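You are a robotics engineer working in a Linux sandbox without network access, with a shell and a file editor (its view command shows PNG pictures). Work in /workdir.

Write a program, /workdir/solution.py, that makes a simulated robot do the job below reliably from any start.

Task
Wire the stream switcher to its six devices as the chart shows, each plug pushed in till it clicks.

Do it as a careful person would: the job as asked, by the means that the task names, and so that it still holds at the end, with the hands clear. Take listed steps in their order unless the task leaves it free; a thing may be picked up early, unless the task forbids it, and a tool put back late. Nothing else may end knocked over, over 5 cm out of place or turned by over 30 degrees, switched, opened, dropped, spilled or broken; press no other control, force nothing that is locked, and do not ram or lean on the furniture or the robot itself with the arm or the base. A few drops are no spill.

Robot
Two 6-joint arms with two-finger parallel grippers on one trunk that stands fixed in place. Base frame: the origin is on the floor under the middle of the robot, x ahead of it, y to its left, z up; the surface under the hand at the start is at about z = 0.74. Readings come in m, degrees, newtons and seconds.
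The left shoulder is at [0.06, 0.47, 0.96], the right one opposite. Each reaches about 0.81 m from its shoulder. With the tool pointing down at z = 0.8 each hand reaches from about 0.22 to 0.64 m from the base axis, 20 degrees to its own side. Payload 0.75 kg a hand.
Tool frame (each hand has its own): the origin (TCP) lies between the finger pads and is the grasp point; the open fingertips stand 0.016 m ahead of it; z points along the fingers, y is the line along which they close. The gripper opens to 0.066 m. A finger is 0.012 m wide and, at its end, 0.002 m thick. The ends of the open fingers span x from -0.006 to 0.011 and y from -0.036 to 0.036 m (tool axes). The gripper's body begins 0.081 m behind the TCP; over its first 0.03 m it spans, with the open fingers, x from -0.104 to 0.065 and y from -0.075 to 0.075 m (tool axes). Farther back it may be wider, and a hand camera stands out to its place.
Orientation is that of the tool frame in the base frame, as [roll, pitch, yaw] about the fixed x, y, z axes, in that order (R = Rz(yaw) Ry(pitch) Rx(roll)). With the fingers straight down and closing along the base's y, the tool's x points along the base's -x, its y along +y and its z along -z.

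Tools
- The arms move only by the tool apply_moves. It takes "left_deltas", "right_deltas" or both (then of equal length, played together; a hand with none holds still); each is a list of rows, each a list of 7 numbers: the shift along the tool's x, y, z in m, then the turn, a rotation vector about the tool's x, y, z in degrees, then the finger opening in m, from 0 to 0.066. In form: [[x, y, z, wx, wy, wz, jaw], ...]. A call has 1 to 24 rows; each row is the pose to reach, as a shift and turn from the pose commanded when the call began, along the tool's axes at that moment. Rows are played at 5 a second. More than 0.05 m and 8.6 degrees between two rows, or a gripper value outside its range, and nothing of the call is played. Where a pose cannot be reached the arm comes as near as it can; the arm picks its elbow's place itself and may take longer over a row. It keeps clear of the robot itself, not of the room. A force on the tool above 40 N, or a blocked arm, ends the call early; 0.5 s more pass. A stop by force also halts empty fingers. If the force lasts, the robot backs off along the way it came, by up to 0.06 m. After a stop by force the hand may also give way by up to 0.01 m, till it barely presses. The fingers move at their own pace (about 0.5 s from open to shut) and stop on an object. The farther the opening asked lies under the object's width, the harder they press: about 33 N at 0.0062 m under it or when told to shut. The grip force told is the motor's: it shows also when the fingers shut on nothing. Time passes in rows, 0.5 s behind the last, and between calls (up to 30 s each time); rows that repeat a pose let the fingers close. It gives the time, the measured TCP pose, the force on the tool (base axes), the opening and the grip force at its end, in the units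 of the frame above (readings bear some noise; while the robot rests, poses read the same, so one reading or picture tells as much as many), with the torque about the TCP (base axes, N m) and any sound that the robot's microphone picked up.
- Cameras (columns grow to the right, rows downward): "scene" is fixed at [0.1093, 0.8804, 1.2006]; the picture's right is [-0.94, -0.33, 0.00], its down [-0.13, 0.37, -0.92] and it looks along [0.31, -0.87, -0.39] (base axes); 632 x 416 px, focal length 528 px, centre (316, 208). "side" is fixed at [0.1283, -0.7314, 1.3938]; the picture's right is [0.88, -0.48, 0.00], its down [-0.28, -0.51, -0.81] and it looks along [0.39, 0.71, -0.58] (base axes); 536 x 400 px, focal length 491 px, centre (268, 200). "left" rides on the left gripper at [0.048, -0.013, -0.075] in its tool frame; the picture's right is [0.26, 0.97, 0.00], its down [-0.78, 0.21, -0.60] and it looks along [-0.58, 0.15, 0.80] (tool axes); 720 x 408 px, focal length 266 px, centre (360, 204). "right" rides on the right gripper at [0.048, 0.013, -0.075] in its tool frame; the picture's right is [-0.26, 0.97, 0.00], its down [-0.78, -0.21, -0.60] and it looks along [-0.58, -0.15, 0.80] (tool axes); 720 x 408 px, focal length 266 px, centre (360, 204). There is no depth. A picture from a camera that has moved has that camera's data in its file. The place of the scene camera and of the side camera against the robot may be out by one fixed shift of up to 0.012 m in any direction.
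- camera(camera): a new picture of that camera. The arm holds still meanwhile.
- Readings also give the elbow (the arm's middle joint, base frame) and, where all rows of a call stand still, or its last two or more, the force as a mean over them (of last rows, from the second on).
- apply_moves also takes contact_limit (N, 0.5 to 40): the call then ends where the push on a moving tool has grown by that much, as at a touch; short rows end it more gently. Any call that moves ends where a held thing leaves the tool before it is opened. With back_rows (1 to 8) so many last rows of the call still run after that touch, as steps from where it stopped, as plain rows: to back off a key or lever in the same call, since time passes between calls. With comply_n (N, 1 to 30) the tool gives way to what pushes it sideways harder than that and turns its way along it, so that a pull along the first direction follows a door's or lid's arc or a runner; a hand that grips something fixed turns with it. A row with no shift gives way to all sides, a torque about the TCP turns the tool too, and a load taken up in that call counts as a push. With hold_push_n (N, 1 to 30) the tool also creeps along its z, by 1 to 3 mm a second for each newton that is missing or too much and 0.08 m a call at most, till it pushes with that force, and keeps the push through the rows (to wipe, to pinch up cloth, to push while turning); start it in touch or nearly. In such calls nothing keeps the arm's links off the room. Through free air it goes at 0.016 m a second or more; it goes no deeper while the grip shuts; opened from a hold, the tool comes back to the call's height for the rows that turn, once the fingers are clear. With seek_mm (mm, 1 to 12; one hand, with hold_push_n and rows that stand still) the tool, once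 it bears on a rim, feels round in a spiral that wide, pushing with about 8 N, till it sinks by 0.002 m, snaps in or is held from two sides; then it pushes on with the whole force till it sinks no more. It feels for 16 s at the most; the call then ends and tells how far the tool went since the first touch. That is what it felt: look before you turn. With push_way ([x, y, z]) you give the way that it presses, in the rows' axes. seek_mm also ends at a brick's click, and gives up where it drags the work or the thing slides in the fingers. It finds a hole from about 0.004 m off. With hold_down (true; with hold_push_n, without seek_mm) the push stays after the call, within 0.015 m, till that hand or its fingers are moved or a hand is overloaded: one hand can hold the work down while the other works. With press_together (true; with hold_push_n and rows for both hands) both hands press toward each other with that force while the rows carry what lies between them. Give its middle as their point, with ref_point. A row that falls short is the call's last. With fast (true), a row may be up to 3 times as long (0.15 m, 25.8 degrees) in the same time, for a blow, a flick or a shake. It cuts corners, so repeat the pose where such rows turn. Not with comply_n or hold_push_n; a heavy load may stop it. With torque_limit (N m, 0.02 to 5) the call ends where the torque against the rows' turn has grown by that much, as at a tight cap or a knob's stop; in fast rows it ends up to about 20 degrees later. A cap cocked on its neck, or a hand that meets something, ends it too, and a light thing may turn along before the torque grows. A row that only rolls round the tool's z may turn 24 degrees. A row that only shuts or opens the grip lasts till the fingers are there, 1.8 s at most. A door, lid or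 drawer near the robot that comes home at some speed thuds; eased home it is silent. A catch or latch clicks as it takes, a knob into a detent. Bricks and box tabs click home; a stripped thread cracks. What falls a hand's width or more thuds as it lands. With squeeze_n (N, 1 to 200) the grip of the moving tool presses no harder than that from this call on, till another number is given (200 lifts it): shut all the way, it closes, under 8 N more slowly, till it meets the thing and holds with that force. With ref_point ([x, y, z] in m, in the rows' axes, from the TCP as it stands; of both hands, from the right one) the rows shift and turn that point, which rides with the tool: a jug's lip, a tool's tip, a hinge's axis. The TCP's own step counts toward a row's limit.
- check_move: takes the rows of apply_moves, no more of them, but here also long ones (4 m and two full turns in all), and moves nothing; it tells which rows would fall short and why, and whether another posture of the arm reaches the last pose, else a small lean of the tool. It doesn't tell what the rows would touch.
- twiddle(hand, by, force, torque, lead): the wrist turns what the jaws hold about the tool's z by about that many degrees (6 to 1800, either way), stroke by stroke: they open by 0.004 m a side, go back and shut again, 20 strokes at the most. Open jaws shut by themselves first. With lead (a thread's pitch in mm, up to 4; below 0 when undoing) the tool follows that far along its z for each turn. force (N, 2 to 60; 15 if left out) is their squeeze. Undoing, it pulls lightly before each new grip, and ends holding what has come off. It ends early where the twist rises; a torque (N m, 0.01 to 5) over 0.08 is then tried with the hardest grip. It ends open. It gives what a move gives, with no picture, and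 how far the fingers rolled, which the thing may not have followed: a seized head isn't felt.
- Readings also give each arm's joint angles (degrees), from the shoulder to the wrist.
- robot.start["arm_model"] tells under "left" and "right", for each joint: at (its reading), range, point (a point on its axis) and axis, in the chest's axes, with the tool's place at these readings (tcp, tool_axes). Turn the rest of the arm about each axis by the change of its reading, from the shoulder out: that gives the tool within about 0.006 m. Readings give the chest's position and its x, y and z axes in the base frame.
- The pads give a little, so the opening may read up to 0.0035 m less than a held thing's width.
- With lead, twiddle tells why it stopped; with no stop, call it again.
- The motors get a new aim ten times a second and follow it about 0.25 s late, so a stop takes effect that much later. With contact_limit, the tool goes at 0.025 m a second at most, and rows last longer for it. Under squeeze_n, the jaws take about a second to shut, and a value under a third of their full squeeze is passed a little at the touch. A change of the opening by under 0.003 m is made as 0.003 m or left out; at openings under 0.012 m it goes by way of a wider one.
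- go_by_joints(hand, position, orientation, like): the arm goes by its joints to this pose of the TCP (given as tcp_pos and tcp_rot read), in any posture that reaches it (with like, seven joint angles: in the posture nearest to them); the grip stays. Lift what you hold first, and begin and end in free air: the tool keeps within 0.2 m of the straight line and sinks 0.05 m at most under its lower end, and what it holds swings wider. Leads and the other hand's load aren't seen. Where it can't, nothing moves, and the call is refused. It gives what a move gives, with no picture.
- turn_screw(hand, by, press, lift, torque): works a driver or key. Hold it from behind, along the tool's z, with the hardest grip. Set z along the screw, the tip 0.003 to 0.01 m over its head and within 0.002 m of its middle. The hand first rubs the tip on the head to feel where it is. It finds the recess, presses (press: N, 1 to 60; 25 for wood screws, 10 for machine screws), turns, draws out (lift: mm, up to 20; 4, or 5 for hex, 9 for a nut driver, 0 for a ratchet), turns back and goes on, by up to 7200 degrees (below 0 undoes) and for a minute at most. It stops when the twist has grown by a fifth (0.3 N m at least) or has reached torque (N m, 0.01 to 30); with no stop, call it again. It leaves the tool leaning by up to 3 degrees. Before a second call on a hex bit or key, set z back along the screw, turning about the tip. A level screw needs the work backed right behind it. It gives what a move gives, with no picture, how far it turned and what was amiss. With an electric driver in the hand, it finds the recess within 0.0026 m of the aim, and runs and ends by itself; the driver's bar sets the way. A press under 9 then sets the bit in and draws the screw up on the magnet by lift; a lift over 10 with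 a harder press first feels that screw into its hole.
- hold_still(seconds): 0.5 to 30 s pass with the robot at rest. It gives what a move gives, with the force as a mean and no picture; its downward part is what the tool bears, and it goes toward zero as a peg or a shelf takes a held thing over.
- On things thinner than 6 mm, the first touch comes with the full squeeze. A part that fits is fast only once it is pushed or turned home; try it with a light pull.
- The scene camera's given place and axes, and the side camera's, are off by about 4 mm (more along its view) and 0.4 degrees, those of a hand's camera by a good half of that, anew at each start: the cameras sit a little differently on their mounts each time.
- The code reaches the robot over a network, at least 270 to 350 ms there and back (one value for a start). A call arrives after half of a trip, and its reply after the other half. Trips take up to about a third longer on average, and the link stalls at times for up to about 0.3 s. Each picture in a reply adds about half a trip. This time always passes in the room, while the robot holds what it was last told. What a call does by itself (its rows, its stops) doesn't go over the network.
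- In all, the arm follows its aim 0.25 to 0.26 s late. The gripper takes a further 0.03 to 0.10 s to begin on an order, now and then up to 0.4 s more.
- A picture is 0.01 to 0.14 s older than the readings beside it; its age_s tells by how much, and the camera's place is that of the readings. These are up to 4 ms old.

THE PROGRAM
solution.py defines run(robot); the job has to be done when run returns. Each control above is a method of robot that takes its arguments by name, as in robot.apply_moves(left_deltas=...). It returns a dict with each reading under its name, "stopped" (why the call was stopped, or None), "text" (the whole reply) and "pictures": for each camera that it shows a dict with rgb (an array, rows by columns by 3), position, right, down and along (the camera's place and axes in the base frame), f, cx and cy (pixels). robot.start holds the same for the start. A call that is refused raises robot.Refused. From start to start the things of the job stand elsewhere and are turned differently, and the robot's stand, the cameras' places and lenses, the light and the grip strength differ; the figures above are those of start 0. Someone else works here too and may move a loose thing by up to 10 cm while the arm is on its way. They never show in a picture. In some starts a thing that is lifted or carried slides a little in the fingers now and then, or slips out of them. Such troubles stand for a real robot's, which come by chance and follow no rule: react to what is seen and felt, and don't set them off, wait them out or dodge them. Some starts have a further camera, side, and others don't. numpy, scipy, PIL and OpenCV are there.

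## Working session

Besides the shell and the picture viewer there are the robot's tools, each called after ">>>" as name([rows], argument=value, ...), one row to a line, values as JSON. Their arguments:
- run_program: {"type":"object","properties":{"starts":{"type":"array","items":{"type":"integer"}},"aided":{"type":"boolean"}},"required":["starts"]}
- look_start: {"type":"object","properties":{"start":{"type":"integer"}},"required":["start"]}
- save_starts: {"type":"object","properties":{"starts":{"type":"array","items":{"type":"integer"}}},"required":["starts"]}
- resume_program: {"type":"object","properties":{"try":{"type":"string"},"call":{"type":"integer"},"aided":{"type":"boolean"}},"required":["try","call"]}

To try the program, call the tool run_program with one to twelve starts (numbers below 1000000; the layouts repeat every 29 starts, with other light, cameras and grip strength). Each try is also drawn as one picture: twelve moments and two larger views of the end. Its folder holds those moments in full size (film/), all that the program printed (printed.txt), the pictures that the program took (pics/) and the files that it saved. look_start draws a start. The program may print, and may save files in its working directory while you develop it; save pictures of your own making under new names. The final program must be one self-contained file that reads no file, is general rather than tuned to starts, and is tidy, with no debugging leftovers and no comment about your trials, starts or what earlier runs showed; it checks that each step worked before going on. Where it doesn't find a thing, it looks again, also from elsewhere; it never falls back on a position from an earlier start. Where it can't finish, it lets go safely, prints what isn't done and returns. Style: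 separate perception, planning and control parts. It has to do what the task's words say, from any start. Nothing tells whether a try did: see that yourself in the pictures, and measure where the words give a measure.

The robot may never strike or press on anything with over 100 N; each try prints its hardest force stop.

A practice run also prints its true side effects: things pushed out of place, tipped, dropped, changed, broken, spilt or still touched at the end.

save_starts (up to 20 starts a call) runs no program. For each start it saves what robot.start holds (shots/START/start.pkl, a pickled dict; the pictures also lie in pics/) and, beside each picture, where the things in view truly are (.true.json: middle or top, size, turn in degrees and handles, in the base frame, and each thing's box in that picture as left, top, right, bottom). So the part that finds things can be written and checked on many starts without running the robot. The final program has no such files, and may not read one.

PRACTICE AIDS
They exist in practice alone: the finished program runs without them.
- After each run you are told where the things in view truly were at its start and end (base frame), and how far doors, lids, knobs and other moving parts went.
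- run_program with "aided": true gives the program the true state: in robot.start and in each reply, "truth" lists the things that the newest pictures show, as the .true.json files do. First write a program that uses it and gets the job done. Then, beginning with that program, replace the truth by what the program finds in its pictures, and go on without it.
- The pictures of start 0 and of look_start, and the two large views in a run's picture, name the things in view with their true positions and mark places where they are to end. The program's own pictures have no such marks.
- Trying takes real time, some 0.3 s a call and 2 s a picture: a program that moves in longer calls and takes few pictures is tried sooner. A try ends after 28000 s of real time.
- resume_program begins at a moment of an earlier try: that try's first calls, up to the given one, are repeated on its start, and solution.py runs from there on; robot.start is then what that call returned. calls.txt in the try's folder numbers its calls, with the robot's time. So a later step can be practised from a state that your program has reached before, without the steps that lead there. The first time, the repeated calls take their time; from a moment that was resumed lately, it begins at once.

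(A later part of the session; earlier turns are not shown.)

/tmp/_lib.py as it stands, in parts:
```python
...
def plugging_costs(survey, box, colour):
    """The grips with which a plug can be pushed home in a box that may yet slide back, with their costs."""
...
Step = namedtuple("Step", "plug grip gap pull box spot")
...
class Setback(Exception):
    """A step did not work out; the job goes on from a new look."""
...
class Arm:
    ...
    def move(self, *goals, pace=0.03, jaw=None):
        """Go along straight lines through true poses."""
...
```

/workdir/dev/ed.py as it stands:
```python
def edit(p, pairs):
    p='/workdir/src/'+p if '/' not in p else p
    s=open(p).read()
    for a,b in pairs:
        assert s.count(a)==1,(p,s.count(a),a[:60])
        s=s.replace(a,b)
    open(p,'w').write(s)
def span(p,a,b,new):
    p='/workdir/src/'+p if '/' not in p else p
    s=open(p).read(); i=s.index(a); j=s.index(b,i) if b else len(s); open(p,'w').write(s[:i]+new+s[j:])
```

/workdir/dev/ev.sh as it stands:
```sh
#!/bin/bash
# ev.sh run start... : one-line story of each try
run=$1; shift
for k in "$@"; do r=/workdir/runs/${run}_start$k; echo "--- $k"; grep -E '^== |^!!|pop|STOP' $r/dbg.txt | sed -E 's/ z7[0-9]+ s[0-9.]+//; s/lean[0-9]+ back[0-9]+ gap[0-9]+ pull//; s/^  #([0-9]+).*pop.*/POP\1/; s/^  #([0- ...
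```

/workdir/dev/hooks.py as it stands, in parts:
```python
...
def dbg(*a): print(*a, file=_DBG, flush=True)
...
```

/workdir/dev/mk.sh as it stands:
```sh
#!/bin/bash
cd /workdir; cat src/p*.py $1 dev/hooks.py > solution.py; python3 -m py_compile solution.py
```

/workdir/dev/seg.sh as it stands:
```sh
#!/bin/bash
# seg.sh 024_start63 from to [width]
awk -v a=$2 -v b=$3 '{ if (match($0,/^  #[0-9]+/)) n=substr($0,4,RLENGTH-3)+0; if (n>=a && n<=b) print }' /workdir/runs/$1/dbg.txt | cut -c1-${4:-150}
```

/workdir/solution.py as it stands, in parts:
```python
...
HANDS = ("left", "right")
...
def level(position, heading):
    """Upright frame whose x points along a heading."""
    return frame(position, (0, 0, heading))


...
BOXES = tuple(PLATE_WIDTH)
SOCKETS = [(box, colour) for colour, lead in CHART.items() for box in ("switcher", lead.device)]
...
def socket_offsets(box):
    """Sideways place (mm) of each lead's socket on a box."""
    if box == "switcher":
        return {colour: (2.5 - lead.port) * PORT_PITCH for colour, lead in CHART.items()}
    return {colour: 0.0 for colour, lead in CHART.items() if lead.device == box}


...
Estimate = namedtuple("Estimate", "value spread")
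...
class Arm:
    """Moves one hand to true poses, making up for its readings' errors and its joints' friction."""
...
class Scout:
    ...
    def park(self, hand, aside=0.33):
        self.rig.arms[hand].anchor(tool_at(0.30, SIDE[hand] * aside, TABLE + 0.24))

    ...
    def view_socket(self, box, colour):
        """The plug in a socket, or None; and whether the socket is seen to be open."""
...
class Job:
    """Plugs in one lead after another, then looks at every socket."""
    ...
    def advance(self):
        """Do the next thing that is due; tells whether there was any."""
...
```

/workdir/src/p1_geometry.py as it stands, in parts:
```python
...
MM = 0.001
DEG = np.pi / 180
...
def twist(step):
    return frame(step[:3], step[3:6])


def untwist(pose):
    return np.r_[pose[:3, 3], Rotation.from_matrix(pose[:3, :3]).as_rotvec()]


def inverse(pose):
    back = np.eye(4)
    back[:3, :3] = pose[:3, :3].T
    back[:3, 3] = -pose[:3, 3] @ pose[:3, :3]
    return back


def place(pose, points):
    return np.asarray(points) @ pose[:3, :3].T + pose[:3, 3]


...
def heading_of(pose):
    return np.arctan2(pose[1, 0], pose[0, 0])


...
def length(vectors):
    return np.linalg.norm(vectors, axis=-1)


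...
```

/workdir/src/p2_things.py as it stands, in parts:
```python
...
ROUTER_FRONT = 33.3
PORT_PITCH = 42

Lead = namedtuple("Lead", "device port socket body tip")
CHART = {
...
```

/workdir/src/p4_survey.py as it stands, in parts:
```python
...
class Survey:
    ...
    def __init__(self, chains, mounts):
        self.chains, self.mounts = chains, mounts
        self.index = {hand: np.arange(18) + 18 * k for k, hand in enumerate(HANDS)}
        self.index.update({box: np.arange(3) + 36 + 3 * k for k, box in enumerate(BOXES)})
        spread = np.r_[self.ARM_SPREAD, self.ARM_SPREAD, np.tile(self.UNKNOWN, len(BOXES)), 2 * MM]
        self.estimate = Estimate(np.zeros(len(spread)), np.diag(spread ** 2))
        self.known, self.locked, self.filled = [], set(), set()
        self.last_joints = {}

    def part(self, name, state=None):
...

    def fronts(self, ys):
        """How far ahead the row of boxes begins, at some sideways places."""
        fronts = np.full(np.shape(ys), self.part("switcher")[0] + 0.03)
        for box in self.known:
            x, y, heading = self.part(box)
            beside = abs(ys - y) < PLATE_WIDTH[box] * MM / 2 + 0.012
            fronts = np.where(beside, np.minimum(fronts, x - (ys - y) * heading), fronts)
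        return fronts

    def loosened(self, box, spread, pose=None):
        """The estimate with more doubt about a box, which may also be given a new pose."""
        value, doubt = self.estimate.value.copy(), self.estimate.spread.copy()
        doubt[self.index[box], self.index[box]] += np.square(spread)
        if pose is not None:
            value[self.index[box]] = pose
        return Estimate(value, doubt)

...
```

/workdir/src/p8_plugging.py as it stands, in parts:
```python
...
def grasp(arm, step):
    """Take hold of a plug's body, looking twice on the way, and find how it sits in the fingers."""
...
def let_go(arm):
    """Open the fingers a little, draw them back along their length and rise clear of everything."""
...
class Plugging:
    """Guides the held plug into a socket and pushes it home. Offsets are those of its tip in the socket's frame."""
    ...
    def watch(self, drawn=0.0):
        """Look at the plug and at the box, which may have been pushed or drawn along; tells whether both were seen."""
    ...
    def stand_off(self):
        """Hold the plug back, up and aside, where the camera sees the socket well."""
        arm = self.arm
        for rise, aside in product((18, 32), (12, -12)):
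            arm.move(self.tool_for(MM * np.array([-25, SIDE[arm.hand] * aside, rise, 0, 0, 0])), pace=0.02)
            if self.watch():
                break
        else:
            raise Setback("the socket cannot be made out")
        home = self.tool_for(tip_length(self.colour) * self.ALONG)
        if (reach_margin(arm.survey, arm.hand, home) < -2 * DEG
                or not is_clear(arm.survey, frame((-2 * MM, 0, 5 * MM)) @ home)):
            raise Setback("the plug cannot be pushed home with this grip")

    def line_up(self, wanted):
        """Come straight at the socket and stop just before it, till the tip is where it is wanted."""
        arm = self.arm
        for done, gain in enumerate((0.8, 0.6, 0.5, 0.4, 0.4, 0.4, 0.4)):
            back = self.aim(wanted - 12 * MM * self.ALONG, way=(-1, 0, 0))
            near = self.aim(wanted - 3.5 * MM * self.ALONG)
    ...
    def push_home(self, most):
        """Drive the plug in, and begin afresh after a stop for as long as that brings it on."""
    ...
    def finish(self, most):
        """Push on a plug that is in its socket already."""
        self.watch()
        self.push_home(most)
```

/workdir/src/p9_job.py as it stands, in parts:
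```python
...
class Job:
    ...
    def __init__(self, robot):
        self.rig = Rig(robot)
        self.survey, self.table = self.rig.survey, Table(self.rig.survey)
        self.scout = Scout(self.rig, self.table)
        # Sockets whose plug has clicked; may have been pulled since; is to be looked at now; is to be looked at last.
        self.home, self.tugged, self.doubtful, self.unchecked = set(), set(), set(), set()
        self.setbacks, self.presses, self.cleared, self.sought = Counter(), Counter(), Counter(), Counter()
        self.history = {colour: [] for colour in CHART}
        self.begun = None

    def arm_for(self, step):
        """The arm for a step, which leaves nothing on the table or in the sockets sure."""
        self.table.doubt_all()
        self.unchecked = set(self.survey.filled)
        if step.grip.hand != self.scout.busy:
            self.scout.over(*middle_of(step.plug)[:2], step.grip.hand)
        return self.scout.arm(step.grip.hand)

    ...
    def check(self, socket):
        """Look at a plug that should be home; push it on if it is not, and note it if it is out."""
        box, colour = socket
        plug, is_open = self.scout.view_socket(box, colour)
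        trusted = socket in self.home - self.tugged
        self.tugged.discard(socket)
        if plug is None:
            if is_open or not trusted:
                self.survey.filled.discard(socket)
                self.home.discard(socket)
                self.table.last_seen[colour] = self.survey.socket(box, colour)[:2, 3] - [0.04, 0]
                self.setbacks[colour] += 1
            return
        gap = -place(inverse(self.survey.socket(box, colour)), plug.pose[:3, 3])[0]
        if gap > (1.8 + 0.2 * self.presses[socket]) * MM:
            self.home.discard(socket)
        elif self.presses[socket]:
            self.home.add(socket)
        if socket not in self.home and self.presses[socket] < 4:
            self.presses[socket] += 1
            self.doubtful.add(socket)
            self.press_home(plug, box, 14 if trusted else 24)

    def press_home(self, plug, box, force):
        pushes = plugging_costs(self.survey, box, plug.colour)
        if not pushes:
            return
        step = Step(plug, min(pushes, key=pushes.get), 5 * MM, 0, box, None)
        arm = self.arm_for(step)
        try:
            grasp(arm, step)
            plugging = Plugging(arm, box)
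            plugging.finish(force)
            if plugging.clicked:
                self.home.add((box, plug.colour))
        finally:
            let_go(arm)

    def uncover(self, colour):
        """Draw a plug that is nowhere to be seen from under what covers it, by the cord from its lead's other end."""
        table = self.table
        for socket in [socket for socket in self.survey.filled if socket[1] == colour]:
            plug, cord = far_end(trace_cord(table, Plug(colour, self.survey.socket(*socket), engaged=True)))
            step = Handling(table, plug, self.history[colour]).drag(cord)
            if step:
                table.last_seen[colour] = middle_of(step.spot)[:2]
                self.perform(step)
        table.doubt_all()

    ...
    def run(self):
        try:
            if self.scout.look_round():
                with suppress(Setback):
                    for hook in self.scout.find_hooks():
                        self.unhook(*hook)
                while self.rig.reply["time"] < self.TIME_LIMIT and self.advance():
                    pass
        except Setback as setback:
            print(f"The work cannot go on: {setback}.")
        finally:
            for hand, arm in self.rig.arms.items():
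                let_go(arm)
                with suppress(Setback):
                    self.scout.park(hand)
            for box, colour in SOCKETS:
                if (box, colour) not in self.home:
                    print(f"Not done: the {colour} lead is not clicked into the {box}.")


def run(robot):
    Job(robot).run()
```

```bash
cd /workdir && cat dev/c.py | head -30; cat src/p1*.py | sed -n 1,95p; tail -8 runs/027_start1243/calls.txt; tail -5 runs/027_start1243/dbg.txt | cut -c1-150
```

```text
from lib import *
run=sys.argv[1]; a,b=int(sys.argv[2]),int(sys.argv[3])
L=pickle.load(open(f'/workdir/runs/{run}/log.pkl','rb'))
for e in L:
    if e['kind']=='call' and a<=e['n']<=b:
        r=e['reply']; h=e['args'].get('hand') or ('left' if 'left_deltas' in e['args'] else 'right')
        rows=e['args'].get(h+'_deltas')
        print(e['n'],h,r[h+'_joint angles'],r[h+'_tcp_pos'],r[h+'_tcp_rot'],'aim',(e['aim'][h][:3,3]*1e3).round(0),len(rows) if rows else '', np.round(rows[-1],3) if rows else '')
        ex=[l for l in r['text'].split('\n') if 'reach' in l or 'allow' in l or 'stopped' in l]
        if len(sys.argv)>4: print('     ',ex)
"""Wire the stream switcher to its six devices.

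Parts: geometry, what the things look like, perception, planning, control, the job.
Poses are 4 x 4 frames in the base frame; lengths are in metres, angles in radians.
"""
from collections import Counter, namedtuple
from contextlib import suppress
from copy import deepcopy
from functools import partial
from itertools import combinations, permutations, product

import cv2
import numpy as np
from scipy.spatial.transform import Rotation

HANDS = ("left", "right")
SIDE = {"left": 1, "right": -1}
MM = 0.001
DEG = np.pi / 180


# ---------------------------------------------------------------- geometry

def frame(position=(0, 0, 0), turn=(0, 0, 0)):
    """Frame at a position, turned by a rotation vector."""
    pose = np.eye(4)
    pose[:3, :3] = cv2.Rodrigues(np.array(turn, float))[0]
    pose[:3, 3] = position
    return pose


def twist(step):
    return frame(step[:3], step[3:6])


def untwist(pose):
    return np.r_[pose[:3, 3], Rotation.from_matrix(pose[:3, :3]).as_rotvec()]


def inverse(pose):
    back = np.eye(4)
    back[:3, :3] = pose[:3, :3].T
    back[:3, 3] = -pose[:3, 3] @ pose[:3, :3]
    return back


def place(pose, points):
    return np.asarray(points) @ pose[:3, :3].T + pose[:3, 3]


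def level(position, heading):
    """Upright frame whose x points along a heading."""
    return frame(position, (0, 0, heading))


def heading_of(pose):
    return np.arctan2(pose[1, 0], pose[0, 0])


def leaning(lean):
    """Tool turned so that its fingers point down and lean toward +x, with its camera behind."""
    return frame(turn=(0, np.pi - lean, 0))


def length(vectors):
    return np.linalg.norm(vectors, axis=-1)


def between(start, end, pace):
    """Poses on the straight way from one pose to another, a pace or 7 degrees apart at most."""
    step = untwist(inverse(start) @ end)
    count = int(max(length(step[:3]) / pace, length(step[3:]) / (7 * DEG))) + 1
    return [start @ twist(step * (k + 1) / count) for k in range(count)]


def toward(start, end, distance):
    """The pose that lies a distance along the way from one pose to another."""
    step = untwist(inverse(start) @ end)
    return start @ twist(step * min(1, distance / (length(step[:3]) + 0.1 * length(step[3:]) + 1e-9)))


def raised(pose, height):
    return frame((0, 0, height)) @ pose


class Chain:
    """Kinematics of one arm, from the model that the robot gives."""

    USUAL = np.radians([0, 20, 70, 0, 60, 0])

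    def __init__(self, start, hand):
        model = start["arm_model"][hand]
        chest = np.eye(4)
        chest[:3, :3] = np.transpose(start["chest axes"])
        chest[:3, 3] = start["chest position"]
1103 1640.7 s camera
1104 1643.3 s go_by_joints
1105 1644.9 s apply_moves
1106 1645.3 s camera
1107 1646.7 s go_by_joints
1108 1648.3 s apply_moves
1109 1649.4 s apply_moves
1110 1651.1 s go_by_joints
  #1107 t1647 lg [298.6 330.2 974.9] F[3.1, -2.9, 0.1] w65.6  
  #1108 t1648 ra [ 469.6 -262.7  882.9] F[7.7, 4.8, -2.9] w65.6  
  #1109 t1649 ra [ 453.6 -260.4  890.7] F[7.9, 4.2, -1.9] w65.6  
  #1110 t1651 rg [ 300.6 -327.9  975.5] F[4.5, 4.4, 0.6] w65.6  
real 2389 cpu 123 calls 1110
```

```bash
cd /workdir && cp -r src old/src_027 && python3 - <<'E'
import sys; sys.path.insert(0,'dev')
from ed import edit, span
edit('p1_geometry.py',[("from contextlib import suppress","from contextlib import contextmanager, suppress")])
edit('p2_things.py',[("PORT_PITCH = 42\n","PORT_PITCH = 42\nBOX_MIDDLE = MM * np.array([30, 0, 0])\n")])
edit('p4_survey.py',[
("        self.last_joints = {}\n","        self.last_joints, self.places = {}, {}\n"),
("    def fronts(self, ys):",'''    def is_astray(self, box):
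        """Whether a box has got well away from the place where it stood when the first plug came to it."""
        moved = inverse(self.places.get(box, self.box(box))) @ self.box(box)
        return length(place(moved, BOX_MIDDLE) - BOX_MIDDLE) > 0.042 or abs(heading_of(moved)) > 25 * DEG

    def fronts(self, ys):'''),
])
edit('p8_plugging.py',[
('''            raise Setback("the socket cannot be made out")
''','''            raise Setback("the socket cannot be made out")
        arm.survey.places.setdefault(self.box, arm.survey.box(self.box))
'''),
('''        self.watch()
        self.push_home(most)
''','''        self.watch()
        self.push_home(most)

    def put_back(self):
        """Shove a box toward its place by its plug; not all the way, as the cord that has pulled it may be taut."""
        arm, survey = self.arm, self.arm.survey
        box = survey.box(self.box)
        in_hand = inverse(arm.pose) @ box
        goal = box @ twist(0.7 * untwist(inverse(box) @ survey.places[self.box]))
        with suppress(Stopped):
            arm.move(goal @ inverse(in_hand), pace=0.003)
        box = arm.pose @ in_hand
        survey.estimate = survey.loosened(self.box, (4 * MM, 4 * MM, 4 * DEG), (*box[:2, 3], heading_of(box)))
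'''),
])
edit('p9_job.py',[
('''        self.setbacks, self.presses, self.cleared, self.sought = Counter(), Counter(), Counter(), Counter()
''','''        self.setbacks, self.presses, self.shoves, self.cleared, self.sought = (Counter() for _ in range(5))
'''),
('''"""Look at a plug that should be home; push it on if it is not, and note it if it is out."""''',
 '''"""Look at a plug that should be home: note it if it is out, push it on, or put its box back if need be."""'''),
('''                    print(f"Not done: the {colour} lead is not clicked into the {box}.")
''','''                    print(f"Not done: the {colour} lead is not clicked into the {box}.")
            for box in filter(self.survey.is_astray, self.survey.places):
                print(f"Not done: the {box} is not back in its place.")
'''),
])
span('p9_job.py',"        if socket not in self.home and self.presses[socket] < 4:","    def uncover(",'''        if socket not in self.home and self.presses[socket] < 4:
            self.presses[socket] += 1
            with self.holding(plug, box) as plugging:
                plugging.finish(14 if trusted else 24)
                if plugging.clicked:
                    self.home.add(socket)
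        elif self.survey.is_astray(box) and self.shoves[box] < 3:
            self.shoves[box] += 1
            with self.holding(plug, box) as plugging:
                plugging.put_back()

    @contextmanager
    def holding(self, plug, box):
        """Hold a plug that sticks in a box for a while; it is to be looked at again afterwards."""
        self.doubtful.add((box, plug.colour))
        pushes = plugging_costs(self.survey, box, plug.colour)
        if not pushes:
            raise Setback("no grip reaches the plug")
        step = Step(plug, min(pushes, key=pushes.get), 5 * MM, 0, box, None)
        arm = self.arm_for(step)
        try:
            grasp(arm, step)
            yield Plugging(arm, box)
        finally:
            let_go(arm)

''')
E
diff -r src old/src_027 | head -120; cat dev/util.py | head -30
```

```text
diff -r src/p1_geometry.py old/src_027/p1_geometry.py
7c7
< from contextlib import contextmanager, suppress
---
> from contextlib import suppress
diff -r src/p2_things.py old/src_027/p2_things.py
12d11
< BOX_MIDDLE = MM * np.array([30, 0, 0])
diff -r src/p4_survey.py old/src_027/p4_survey.py
23c23
<         self.last_joints, self.places = {}, {}
---
>         self.last_joints = {}
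62,66d61
< 
<     def is_astray(self, box):
<         """Whether a box has got well away from the place where it stood when the first plug came to it."""
<         moved = inverse(self.places.get(box, self.box(box))) @ self.box(box)
<         return length(place(moved, BOX_MIDDLE) - BOX_MIDDLE) > 0.042 or abs(heading_of(moved)) > 25 * DEG
diff -r src/p8_plugging.py old/src_027/p8_plugging.py
194d193
<         arm.survey.places.setdefault(self.box, arm.survey.box(self.box))
354,364d352
< 
<     def put_back(self):
<         """Shove a box toward its place by its plug; not all the way, as the cord that has pulled it may be taut."""
<         arm, survey = self.arm, self.arm.survey
<         box = survey.box(self.box)
<         in_hand = inverse(arm.pose) @ box
<         goal = box @ twist(0.7 * untwist(inverse(box) @ survey.places[self.box]))
<         with suppress(Stopped):
<             arm.move(goal @ inverse(in_hand), pace=0.003)
<         box = arm.pose @ in_hand
<         survey.estimate = survey.loosened(self.box, (4 * MM, 4 * MM, 4 * DEG), (*box[:2, 3], heading_of(box)))
diff -r src/p9_job.py old/src_027/p9_job.py
136c136
<         self.setbacks, self.presses, self.shoves, self.cleared, self.sought = (Counter() for _ in range(5))
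---
>         self.setbacks, self.presses, self.cleared, self.sought = Counter(), Counter(), Counter(), Counter()
205c205
<         """Look at a plug that should be home: note it if it is out, push it on, or put its box back if need be."""
---
>         """Look at a plug that should be home; push it on if it is not, and note it if it is out."""
224,236c224,227
<             with self.holding(plug, box) as plugging:
<                 plugging.finish(14 if trusted else 24)
<                 if plugging.clicked:
<                     self.home.add(socket)
<         elif self.survey.is_astray(box) and self.shoves[box] < 3:
<             self.shoves[box] += 1
<             with self.holding(plug, box) as plugging:
<                 plugging.put_back()
< 
<     @contextmanager
<     def holding(self, plug, box):
<         """Hold a plug that sticks in a box for a while; it is to be looked at again afterwards."""
<         self.doubtful.add((box, plug.colour))
---
>             self.doubtful.add(socket)
>             self.press_home(plug, box, 14 if trusted else 24)
> 
>     def press_home(self, plug, box, force):
239c230
<             raise Setback("no grip reaches the plug")
---
>             return
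244c235,238
<             yield Plugging(arm, box)
---
>             plugging = Plugging(arm, box)
>             plugging.finish(force)
>             if plugging.clicked:
>                 self.home.add((box, plug.colour))
365,366d358
<             for box in filter(self.survey.is_astray, self.survey.places):
<                 print(f"Not done: the {box} is not back in its place.")
import pickle, json, glob, numpy as np, cv2
from PIL import Image
def start(s): return pickle.load(open(f'/workdir/shots/{s}/start.pkl','rb'))
def camR(p): 
    R=np.stack([p['right'],p['down'],p['along']],1); u,_,v=np.linalg.svd(R); return u@v
def proj(p,P):
    q=(np.asarray(P)-p['position'])@camR(p); return q[...,:2]/q[...,2:]*p['f']+[p['cx'],p['cy']]
def back(p,uv,z):
    uv=np.asarray(uv,float); d=np.concatenate([(uv-[p['cx'],p['cy']])/p['f'],np.ones(uv.shape[:-1]+(1,))],-1)@camR(p).T
    return p['position']+d*((z-p['position'][2])/d[...,2:])
def ortho(p,z,x0,x1,y0,y1,res):
    X,Y=np.meshgrid(np.arange(x1,x0,-res),np.arange(y1,y0,-res),indexing='ij')
    uv=proj(p,np.stack([X,Y,0*X+z],-1)).astype(np.float32)-0.5
    return cv2.remap(p['rgb'],uv[...,0],uv[...,1],cv2.INTER_CUBIC)
def loadpic(f):
    p={k:(np.array(v) if isinstance(v,list) else v) for k,v in json.load(open(f[:-4]+'.json')).items()}
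    p['rgb']=np.array(Image.open(f).convert('RGB')); return p
def runpics(run):
    out=[]
    for e in pickle.load(open(f'/workdir/runs/{run}/log.pkl','rb')):
        if e[0]=='move': last=e[4]
        if e[0]=='pic':
            h=e[1]; p=dict(e[2]['pictures'][h]); p['hand']=h
            if h in('left','right'):
                p['q']=np.array(last[h+'_joint angles']); p['jaw']=last[h+'_gripper_width']; p['tcp']=np.array(last[h+'_tcp_pos']); p['rot']=last[h+'_tcp_rot']; p['force']=last[h+'_contact_force']
            out.append(p)
    return out
def gain(im,g): return np.clip(im.astype(float)*g,0,255).astype(np.uint8)
```

>>> save_starts(starts=[1243])

```text
shots/1243: start.pkl, pics/000_scene.true.json, pics/000_right.true.json, pics/000_left.true.json, pics/000_side.true.json
```

```bash
cd /workdir && cat > dev/mktest.py <<'E'
import pickle,base64,numpy as np,zlib
st=pickle.load(open('/workdir/shots/1243/start.pkl','rb'))
st['pictures']={h:{**st['pictures'][h],'rgb':np.zeros((408,720,3),np.uint8)} for h in ('left','right')}
L=[e for e in pickle.load(open('/workdir/runs/027_start1243/log.pkl','rb')) if e['kind']=='look']
places={}
for e in L:
    if e['args'] and e['fits'].get(e['args'][0],0)>0: places.setdefault(e['args'][0],e['boxes'][e['args'][0]])
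blob=base64.b64encode(zlib.compress(pickle.dumps((st,L[-1]['before'],places)))).decode()
print(f'''
import base64, zlib
_ST, _EST, _PL = _pk.loads(zlib.decompress(base64.b64decode("{blob}")))
def _run(robot):
    now = robot.start
    class R:
        start = _ST
        def __getattr__(self, k): return getattr(robot, k)
    job = Job(R()); rig, S = job.rig, job.survey
    rig.reply = now; rig.arms = {{h: Arm(rig, h) for h in HANDS}}
    S.estimate = Estimate(*_EST); S.known = list(BOXES); S.locked = set(HANDS); S.filled = set(SOCKETS); job.home = set(SOCKETS)
    S.places = dict(_PL); job.scout.busy = 'right'; Job.TIME_LIMIT = 9999
    def rel(): return {{b[:3]: (untwist(inverse(_PL[b]) @ S.box(b))[[0, 1, 5]] * [1e3, 1e3, 57.3]).round().tolist() for b in BOXES}}
    for box, move in TESTS:
        colour, = socket_offsets(box)
        plug, _ = job.scout.view_socket(box, colour)
        if plug is None: print('no plug', box); continue
        S.places[box] = S.box(box) @ twist(untwist(inverse(S.box(box)) @ _PL[box] @ level((move[0] * MM, move[1] * MM, 0), move[2] * DEG)) / 0.7)
        with suppress(Setback):
            with job.holding(plug, box) as p: p.put_back()
        S.places[box] = _PL[box]
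        job.scout.view_socket(box, colour); print('pulled', box, rel(), _N[0]); dbg('!! pulled', box, rel())
        while job.doubtful or rig.heard['pop']: job.advance()
        print('  back', box, rel(), job.shoves[box], len(job.home), _N[0]); dbg('!! back', box, rel())
    while job.advance(): pass
    print('end', rel(), len(job.home))
    for h in HANDS: job.scout.park(h)
TESTS = [('monitor', (-65, 15, -15)), ('mic', (-30, -41, 30)), ('power', (-45, 35, -32)), ('camera', (-60, -10, 10)), ('router', (-40, -35, 30)), ('speaker', (-60, 20, -20))]
''')
E
dev/mk.sh && python3 dev/mktest.py >> solution.py && python3 -m py_compile solution.py && wc -c solution.py
```

```text
171265 solution.py
```

>>> resume_program(try="027_start1243", call=1110)

```text
start 1243: the program ran to its end; ended at 2255 s after 425 calls; force stops 0; side effects: none; picture: runs/029_start1243/film.png
truly, at the start (base frame, m): yellow lead middle [0.317, 0.286, 0.744]; yellow plug middle [0.415, 0.365, 0.746], turned -65.0 degrees; yellow plug middle [0.444, 0.302, 0.747], turned -70.0 degrees; red lead middle [0.3, 0.095, 0.743]; red plug middle [0.419, 0.132, 0.746], turned -89.0 degrees; red plug middle [0.42, 0.062, 0.746], turned -89.0 degrees; purple lead middle [0.322, 0.503, 0.743]; purple plug middle [0.455, 0.516, 0.747], turned -99.0 degrees; purple plug middle [0.444, 0.447, 0.747], turned -99.0 degrees; white lead middle [0.334, 0.223, 0.744]; white plug middle [0.451, 0.252, 0.746], turned -90.0 degrees; white plug middle [0.455, 0.183, 0.746], turned -93.0 degrees; blue lead middle [0.31, -0.155, 0.743]; blue plug middle [0.437, -0.145, 0.746], turned -101.0 degrees; blue plug middle [0.423, -0.213, 0.746], turned -101.0 degrees; green lead middle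 [0.307, -0.049, 0.743]
truly, at the end (base frame, m): yellow lead middle [0.439, 0.386, 0.749]; yellow plug middle [0.541, 0.542, 0.763], turned -71.0 degrees; yellow plug middle [0.534, 0.246, 0.764], turned -92.0 degrees; red lead middle [0.435, 0.319, 0.769]; red plug middle [0.532, 0.205, 0.764], turned -94.0 degrees; red plug middle [0.541, 0.429, 0.764], turned -88.0 degrees; purple lead middle [0.417, 0.231, 0.751]; purple plug middle [0.545, 0.312, 0.764], turned -78.0 degrees; purple plug middle [0.543, 0.162, 0.764], turned -90.0 degrees; white lead middle [0.427, 0.015, 0.751]; white plug middle [0.532, 0.119, 0.764], turned -89.0 degrees; white plug middle [0.547, -0.076, 0.764], turned -90.0 degrees; blue lead middle [0.425, -0.051, 0.751]; blue plug middle [0.535, 0.077, 0.764], turned -90.0 degrees; blue plug middle [0.522, -0.169, 0.764], turned -98.0 degrees; green lead middle [0.416, -0.098, 0.751]

  back monitor {'swi': [13.0, 4.0, -3.0], 'rou': [0.0, -0.0, 0.0], 'cam': [0.0, -0.0, 0.0], 'mic': [-0.0, 0.0, 0.0], 'mon': [0.0, -14.0, 0.0], 'spe': [-2.0, -0.0, -1.0], 'pow': [25.0, -1.0, 1.0]} 0 12 84
pulled mic {'swi': [13.0, 4.0, -3.0], 'rou': [0.0, -0.0, -0.0], 'cam': [0.0, -0.0, 0.0], 'mic': [-24.0, -26.0, 29.0], 'mon': [0.0, -14.0, 0.0], 'spe': [-2.0, -0.0, -1.0], 'pow': [25.0, -1.0, 1.0]} 104
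  back mic {'swi': [13.0, 4.0, -3.0], 'rou': [0.0, -0.0, -0.0], 'cam': [0.0, -0.0, 0.0], 'mic': [-12.0, -16.0, 12.0], 'mon': [0.0, -14.0, 0.0], 'spe': [-2.0, -0.0, -1.0], 'pow': [25.0, -1.0, 1.0]} 1 12 122
pulled power {'swi': [13.0, 4.0, -3.0], 'rou': [0.0, -0.0, -0.0], 'cam': [0.0, -0.0, 0.0], 'mic': [-12.0, -16.0, 12.0], 'mon': [0.0, -14.0, 0.0], 'spe': [-2.0, -0.0, -1.0], 'pow': [-41.0, 26.0, -25.0]} 141
  back power {'swi': [13.0, 4.0, -3.0], 'rou': [0.0, -0.0, -0.0], 'cam': [0.0, -0.0, 0.0], 'mic': [-12.0, -16.0, 12.0], 'mon': [0.0, -14.0, 0.0], 'spe': [-2.0, -0.0, -1.0], 'pow': [-19.0, 17.0, -15.0]} 1 12 158
pulled camera {'swi': [13.0, 4.0, -3.0], 'rou': [0.0, -0.0, -0.0], 'cam': [-56.0, -8.0, 4.0], 'mic': [-12.0, -16.0, 12.0], 'mon': [0.0, -14.0, 0.0], 'spe': [-2.0, -0.0, -1.0], 'pow': [-19.0, 17.0, -15.0]} 177
  back camera {'swi': [13.0, 4.0, -3.0], 'rou': [0.0, -0.0, -0.0], 'cam': [0.0, 3.0, -0.0], 'mic': [-12.0, -16.0, 12.0], 'mon': [0.0, -14.0, 0.0], 'spe': [-2.0, -0.0, -1.0], 'pow': [-19.0, 17.0, -15.0]} 0 12 252
pulled router {'swi': [13.0, 4.0, -3.0], 'rou': [-39.0, -25.0, 31.0], 'cam': [1.0, 3.0, -0.0], 'mic': [-12.0, -16.0, 12.0], 'mon': [0.0, -14.0, 0.0], 'spe': [-2.0, -0.0, -1.0], 'pow': [-19.0, 17.0, -15.0]} 269
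  back router {'swi': [14.0, 4.0, -3.0], 'rou': [-7.0, 12.0, 14.0], 'cam': [-0.0, -0.0, 2.0], 'mic': [-12.0, -17.0, 12.0], 'mon': [0.0, -15.0, 0.0], 'spe': [-2.0, -0.0, -1.0], 'pow': [-19.0, 17.0, -15.0]} 0 12 353
pulled speaker {'swi': [14.0, 4.0, -3.0], 'rou': [-7.0, 12.0, 14.0], 'cam': [-0.0, -0.0, 2.0], 'mic': [-12.0, -17.0, 12.0], 'mon': [0.0, -15.0, 0.0], 'spe': [-55.0, 13.0, -19.0], 'pow': [-19.0, 17.0, -16.0]} 372
  back speaker {'swi': [14.0, 4.0, -3.0], 'rou': [-7.0, 12.0, 14.0], 'cam': [-0.0, -0.0, 2.0], 'mic': [-12.0, -17.0, 12.0], 'mon': [0.0, -12.0, 0.0], 'spe': [-29.0, 5.0, -9.0], 'pow': [-19.0, 17.0, -16.0]} 1 12 389
end {'swi': [14.0, 4.0, -3.0], 'rou': [-7.0, 12.0, 14.0], 'cam': [-0.0, -0.0, 2.0], 'mic': [-12.0, -17.0, 12.0], 'mon': [0.0, -12.0, -0.0], 'spe': [-29.0, 5.0, -9.0], 'pow': [-19.0, 17.0, -16.0]} 12
```

```bash
cd /workdir && cp old/final_026.py solution.py; cat runs/029_start1243/printed.txt | head -2 | cut -c1-250; dev/ev.sh 029 1243 | fold -w 220; grep -B4 -A3 "pop" runs/029_start1243/dbg.txt | cut -c1-150
```

```text
pulled monitor {'swi': [13.0, 4.0, -3.0], 'rou': [0.0, -0.0, 0.0], 'cam': [0.0, -0.0, 0.0], 'mic': [-0.0, 0.0, 0.0], 'mon': [-57.0, 8.0, -8.0], 'spe': [-2.0, -0.0, -1.0], 'pow': [25.0, -1.0, 1.0]} 19
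  back monitor {'swi': [13.0, 4.0, -3.0], 'rou': [0.0, -0.0, 0.0], 'cam': [0.0, -0.0, 0.0], 'mic': [-0.0, 0.0, 0.0], 'mon': [0.0, -14.0, 0.0], 'spe': [-2.0, -0.0, -1.0], 'pow': [25.0, -1.0, 1.0]} 0 12 84
--- 1243
3 monitor w(537,-46,-11) r 0 ;!! pulled monitor {'swi': [13.0, 4.0, -3.0], 'rou': [0.0, -0.0, 0.0], 'cam': [0.0, -0.0, 0;22 monitor w(512,-50,-21) r 0 ;!! back monitor {'swi': [13.0, 4.0, -3.0], 'rou': [0.0, -0.0, 0.0], 
'cam': [0.0, -0.0, 0.0;88 mic p(566,337,2) l 0 ;!! pulled mic {'swi': [13.0, 4.0, -3.0], 'rou': [0.0, -0.0, -0.0], 'cam': [0.0, -0.0, 0.0];107 mic p(543,310,31) l 0 ;!! back mic {'swi': [13.0, 4.0, -3.0], 'rou': [0.0, -0
.0, -0.0], 'cam': [0.0, -0.0, 0.0], ;126 power g(569,-263,-2) r 0 ;!! pulled power {'swi': [13.0, 4.0, -3.0], 'rou': [0.0, -0.0, -0.0], 'cam': [0.0, -0.0, 0.;144 power g(503,-235,-28) r 0 ;!! back power {'swi': [13.0, 4.
0, -3.0], 'rou': [0.0, -0.0, -0.0], 'cam': [0.0, -0.0, 0.0];162 camera r(559,437,2) l 0 ;!! pulled camera {'swi': [13.0, 4.0, -3.0], 'rou': [0.0, -0.0, -0.0], 'cam': [-56.0, -8.0,;180 camera r(502,427,11) l 0 ;!! back ca
mera {'swi': [13.0, 4.0, -3.0], 'rou': [0.0, -0.0, -0.0], 'cam': [0.0, 3.0, -0.0;255 router y(562,542,2) l 0 ;!! pulled router {'swi': [13.0, 4.0, -3.0], 'rou': [-39.0, -25.0, 31.0], 'cam': [1.0, 3.0,;272 router y(523,51
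3,34) l 0 ;!! back router {'swi': [14.0, 4.0, -3.0], 'rou': [-7.0, 12.0, 14.0], 'cam': [-0.0, -0.0, 2;357 speaker b(572,-169,1) r 0 ;!! pulled speaker {'swi': [14.0, 4.0, -3.0], 'rou': [-7.0, 12.0, 14.0], 'cam': [-0.0, -
0.0;375 speaker b(519,-157,-18) r 0 ;!! back speaker {'swi': [14.0, 4.0, -3.0], 'rou': [-7.0, 12.0, 14.0], 'cam': [-0.0, -0.0, ;
```

```bash
cd /workdir && grep -E "^\?\?|heard|^== " runs/029_start1243/dbg.txt | cut -c1-130 | head -60; dev/seg.sh 029_start1243 9 22 130
```

```text
??  #3 mon w [-1.2  0.9 -0.1][ 0.2  0.5 -5.6] s0.88 seen1.00 
== #3 monitor w(537,-46,-11) z763 s0.88 r lean31 back18 gap5 pull0 
??  #19 mon w [-2.4  1.2 -0. ][  0.    0.2 -13.9] s1.00 seen1.00 
??  #22 mon w [-2.5  1.3  0.1][ -0.    0.1 -13.9] s1.00 seen1.00 
== #22 monitor w(512,-50,-21) z763 s1.00 r lean31 back18 gap5 pull0 
??  #84 mon w [ 0.1  0.3 -0. ][0.2 0.2 0.2] s1.00 seen1.00 
??  #88 mic p [ 0.4  0.4 -0.2][-1.   0.6  0.4] s1.00 seen1.00 
== #88 mic p(566,337,2) z763 s1.00 l lean25 back18 gap5 pull0 
??  #104 mic p [ 0.  -0.3 -0. ][0.7 0.6 0.6] s0.96 seen1.00 
??  #107 mic p [ 0.3 -0.4 -0.1][0.7 0.5 0.7] s1.00 seen1.00 
== #107 mic p(543,310,31) z763 s1.00 l lean31 back18 gap5 pull0 
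??  #122 mic p [ 0.6  0.1 -0.1][ 0.5  0.3 -0.1] s0.98 seen1.00 
??  #126 pow g [-0.2  0.3 -0.1][ 0.8  0.4 -3.1] s1.00 seen1.00 
== #126 power g(569,-263,-2) z763 s1.00 r lean31 back18 gap5 pull0 
??  #141 pow g [-1.1  0.8 -0.1][-0.5  0.7 -3.1] s1.00 seen1.00 
??  #144 pow g [-1.   0.8 -0.1][-0.4  0.8 -3.1] s1.00 seen1.00 
== #144 power g(503,-235,-28) z763 s1.00 r lean31 back18 gap5 pull0 
??  #158 pow g [-0.4 -0.3 -0. ][0.1 0.  1.8] s1.00 seen1.00 
??  #162 cam r [-1.   0.2  0.3][ 0.3 -0.3  1. ] s1.00 seen1.00 
== #162 camera r(559,437,2) z763 s1.00 l lean22 back18 gap5 pull0 
??  #177 cam r [-2.4 -0.8  0.2][ 0.2 -0.1  6.7] s1.00 seen1.00 
??  #180 cam r [-2.5 -0.8  0.2][ 0.3 -0.   6.2] s0.98 seen1.00 
== #180 camera r(502,427,11) z763 s0.98 l lean16 back18 gap5 pull0 
??  #252 cam r [-0.1  0.2  0.1][0.2 0.1 1. ] s0.95 seen1.00 
??  #255 rou y [-1.1 -0.5  0.1][-0.   0.2  1.4] s1.00 seen1.00 
== #255 router y(562,542,2) z763 s1.00 l lean22 back18 gap5 pull0 
??  #269 rou y [-2.9 -2.   0.2][0.4 0.5 1.6] s1.00 seen1.00 
??  #272 rou y [-2.8 -2.1  0.2][0.3 0.4 1.8] s1.00 seen1.00 
== #272 router y(523,513,34) z763 s1.00 l lean31 back18 gap5 pull0 
??  #353 rou y none 
??  #353 rou y [-1.6  0.4 -0. ][-0.3  0.2  4.7] s1.00 seen1.00 
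??  #357 spe b [-0.2  0.2 -0. ][ 0.5  0.2 -0.1] s1.00 seen1.00 
== #357 speaker b(572,-169,1) z763 s1.00 r lean31 back18 gap5 pull0 
??  #372 spe b [-0.7  0.5 -0. ][-0.5  0.3 -1.2] s1.00 seen1.00 
??  #375 spe b [-0.8  0.7  0.1][-0.3  0.1 -1. ] s1.00 seen1.00 
== #375 speaker b(519,-157,-18) z763 s1.00 r lean31 back18 gap5 pull0 
??  #389 spe b [-0.5  0.3 -0.1][0.1 0.2 0.3] s1.00 seen1.00 
??  #392 pow g [-0.4 -0.   0. ][ 0.3 -0.1  2. ] s1.00 seen1.00 
??  #395 mon w [ 0.1  0.3 -0. ][0.2 0.3 0.2] s1.00 seen1.00 
??  #399 swi g [-0.6 -0.3 -0. ][-1.5  0.3  2.2] s0.96 seen1.00 
??  #402 swi b [-0.4 -0.2 -0. ][-1.1  0.3  0.9] s1.00 seen1.00 
??  #405 swi w [-0.5  0.1  0. ][0.2 0.2 1.6] s1.00 seen1.00 
??  #408 swi p [-0.2  0.  -0. ][-0.8  0.3  0.6] s0.98 seen1.00 
??  #411 swi r [-0.9  0.7  0.1][-0.1  0.1 -2.6] s1.00 seen1.00 
??  #414 swi y [-0.8  0.5  0.1][-0.6  0.1 -0.8] s0.98 seen1.00 
??  #417 mic p [ 0.5  0.1 -0. ][0.2 0.1 0.3] s1.00 seen1.00 
??  #420 cam r [-0.1  0.2  0.1][0.  0.1 0.6] s0.95 seen1.00 
??  #423 rou y [-1.7 -0.   0.1][-0.1 -0.1  3.6] s1.00 seen1.00 
  #9 t1664 ra [516.3 -42.7 775.5] F[-9.7, -12.0, 1.6] w29.6  
  #10 t1664 ra [517.8 -42.  777.2] F[-10.5, -14.1, 2.4] w29.6  
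  #11 t1666 ra [517.5 -41.4 777.2] F[-7.6, -10.0, 1.8] w18.9  
  look 12 {'swi': 1.0, 'mon': 1.0}  
    grasped [-8.4 -0.  20.4][-179.6  -32.3 -179.1] s0.98 b0.06 sd0.3 from [-8.6 -0.2 21. ][-179.4  -32.5 -179.6]
  #13 t1670 ra [493.6 -42.7 777.1] F[1.9, -2.6, 0.3] w18.9  
  #14 t1671 ra [486.1 -34.8 777.1] F[2.1, 3.5, 0.1] w30.9  
  #15 t1673 ra [466.5 -27.7 799. ] F[8.8, 13.2, -4.1] w30.9  
  #16 t1674 ra [453.3 -28.  884.7] F[-0.3, -0.9, -4.4] w66.0  
  #17 t1676 rg [428.9 -53.8 884.1] F[0.8, 2.2, -2.7] w66.0  
  #18 t1678 ra [443.9 -50.1 853.6] F[9.5, 11.5, -1.9] w66.0  
  look 19 {'mon': 1.0, 'spe': 1.0}  
??  #19 mon w [-2.4  1.2 -0. ][  0.    0.2 -13.9] s1.00 seen1.00 
!! pulled monitor {'swi': [13.0, 4.0, -3.0], 'rou': [0.0, -0.0, 0.0], 'cam': [0.0, -0.0, 0.0], 'mic': [-0.0, 0.0, 0.0], 'mon': [-5
  #20 t1680 rg [428.9 -53.1 898.5] F[-11.8, -13.0, -1.5] w66.0  
  #21 t1682 ra [444.6 -51.1 853.5] F[9.8, 11.3, -2.1] w66.0  
  look 22 {'mon': 0.99, 'spe': 1.0}  
??  #22 mon w [-2.5  1.3  0.1][ -0.    0.1 -13.9] s1.00 seen1.00 
== #22 monitor w(512,-50,-21) z763 s1.00 r lean31 back18 gap5 pull0 
```

```bash
cd /workdir && cat src/p*.py > solution.py && python3 -m py_compile solution.py && awk 'length>120' solution.py | wc -l; wc -l solution.py; grep -n -i -E "dbg|pickle|open\(|truth|start [0-9]|trial|debug" solution.py; python3 -m pyflakes solution.py 2>&1 | head; cp solution.py old/final_030.py; rm -rf old/src_030; cp -r src old/src_030; sed -n '/    def check(self, socket)/,/    def uncover/p' solution.py
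```

```text
0
2523 solution.py
414:        def misses(trial):
415:            return np.concatenate([sight.misses(*pair) for pair in zip(found, poses_of(trial))])
879:        trials = [([(PUSHED_BACK, (7, 4, 3, 2), 0)], 0.17), (tipped, 0.35)]
881:        trials = [(tipped, 0.17), ([(SLID, (7, 4, 3, 2), 0), (SLID, (20, 13, 8, 4, 3, 2), 0)], 0.17)]
883:    for trial, margin in trials:
884:        fits = [fit_plug(sight, mount, grasped, drift, reaches, pitch * DEG) for drift, reaches, pitch in trial]
988:            trials = []
993:                trials.append((score.max(), *fronts[score.argmax(), 0], headings[score.argmax()]))
994:            guesses.append(max(trials))
python3.13: No module named pyflakes
    def check(self, socket):
        """Look at a plug that should be home: note it if it is out, push it on, or put its box back if need be."""
        box, colour = socket
        plug, is_open = self.scout.view_socket(box, colour)
        trusted = socket in self.home - self.tugged
        self.tugged.discard(socket)
        if plug is None:
            if is_open or not trusted:
                self.survey.filled.discard(socket)
                self.home.discard(socket)
                self.table.last_seen[colour] = self.survey.socket(box, colour)[:2, 3] - [0.04, 0]
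                self.setbacks[colour] += 1
            return
        gap = -place(inverse(self.survey.socket(box, colour)), plug.pose[:3, 3])[0]
        if gap > (1.8 + 0.2 * self.presses[socket]) * MM:
            self.home.discard(socket)
        elif self.presses[socket]:
            self.home.add(socket)
        if socket not in self.home and self.presses[socket] < 4:
            self.presses[socket] += 1
            with self.holding(plug, box) as plugging:
                plugging.finish(14 if trusted else 24)
                if plugging.clicked:
                    self.home.add(socket)
        elif self.survey.is_astray(box) and self.shoves[box] < 3:
            self.shoves[box] += 1
            with self.holding(plug, box) as plugging:
                plugging.put_back()

    @contextmanager
    def holding(self, plug, box):
        """Hold a plug that sticks in a box for a while; it is to be looked at again afterwards."""
        self.doubtful.add((box, plug.colour))
        pushes = plugging_costs(self.survey, box, plug.colour)
        if not pushes:
            raise Setback("no grip reaches the plug")
        step = Step(plug, min(pushes, key=pushes.get), 5 * MM, 0, box, None)
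        arm = self.arm_for(step)
        try:
            grasp(arm, step)
            yield Plugging(arm, box)
        finally:
            let_go(arm)

    def uncover(self, colour):
```

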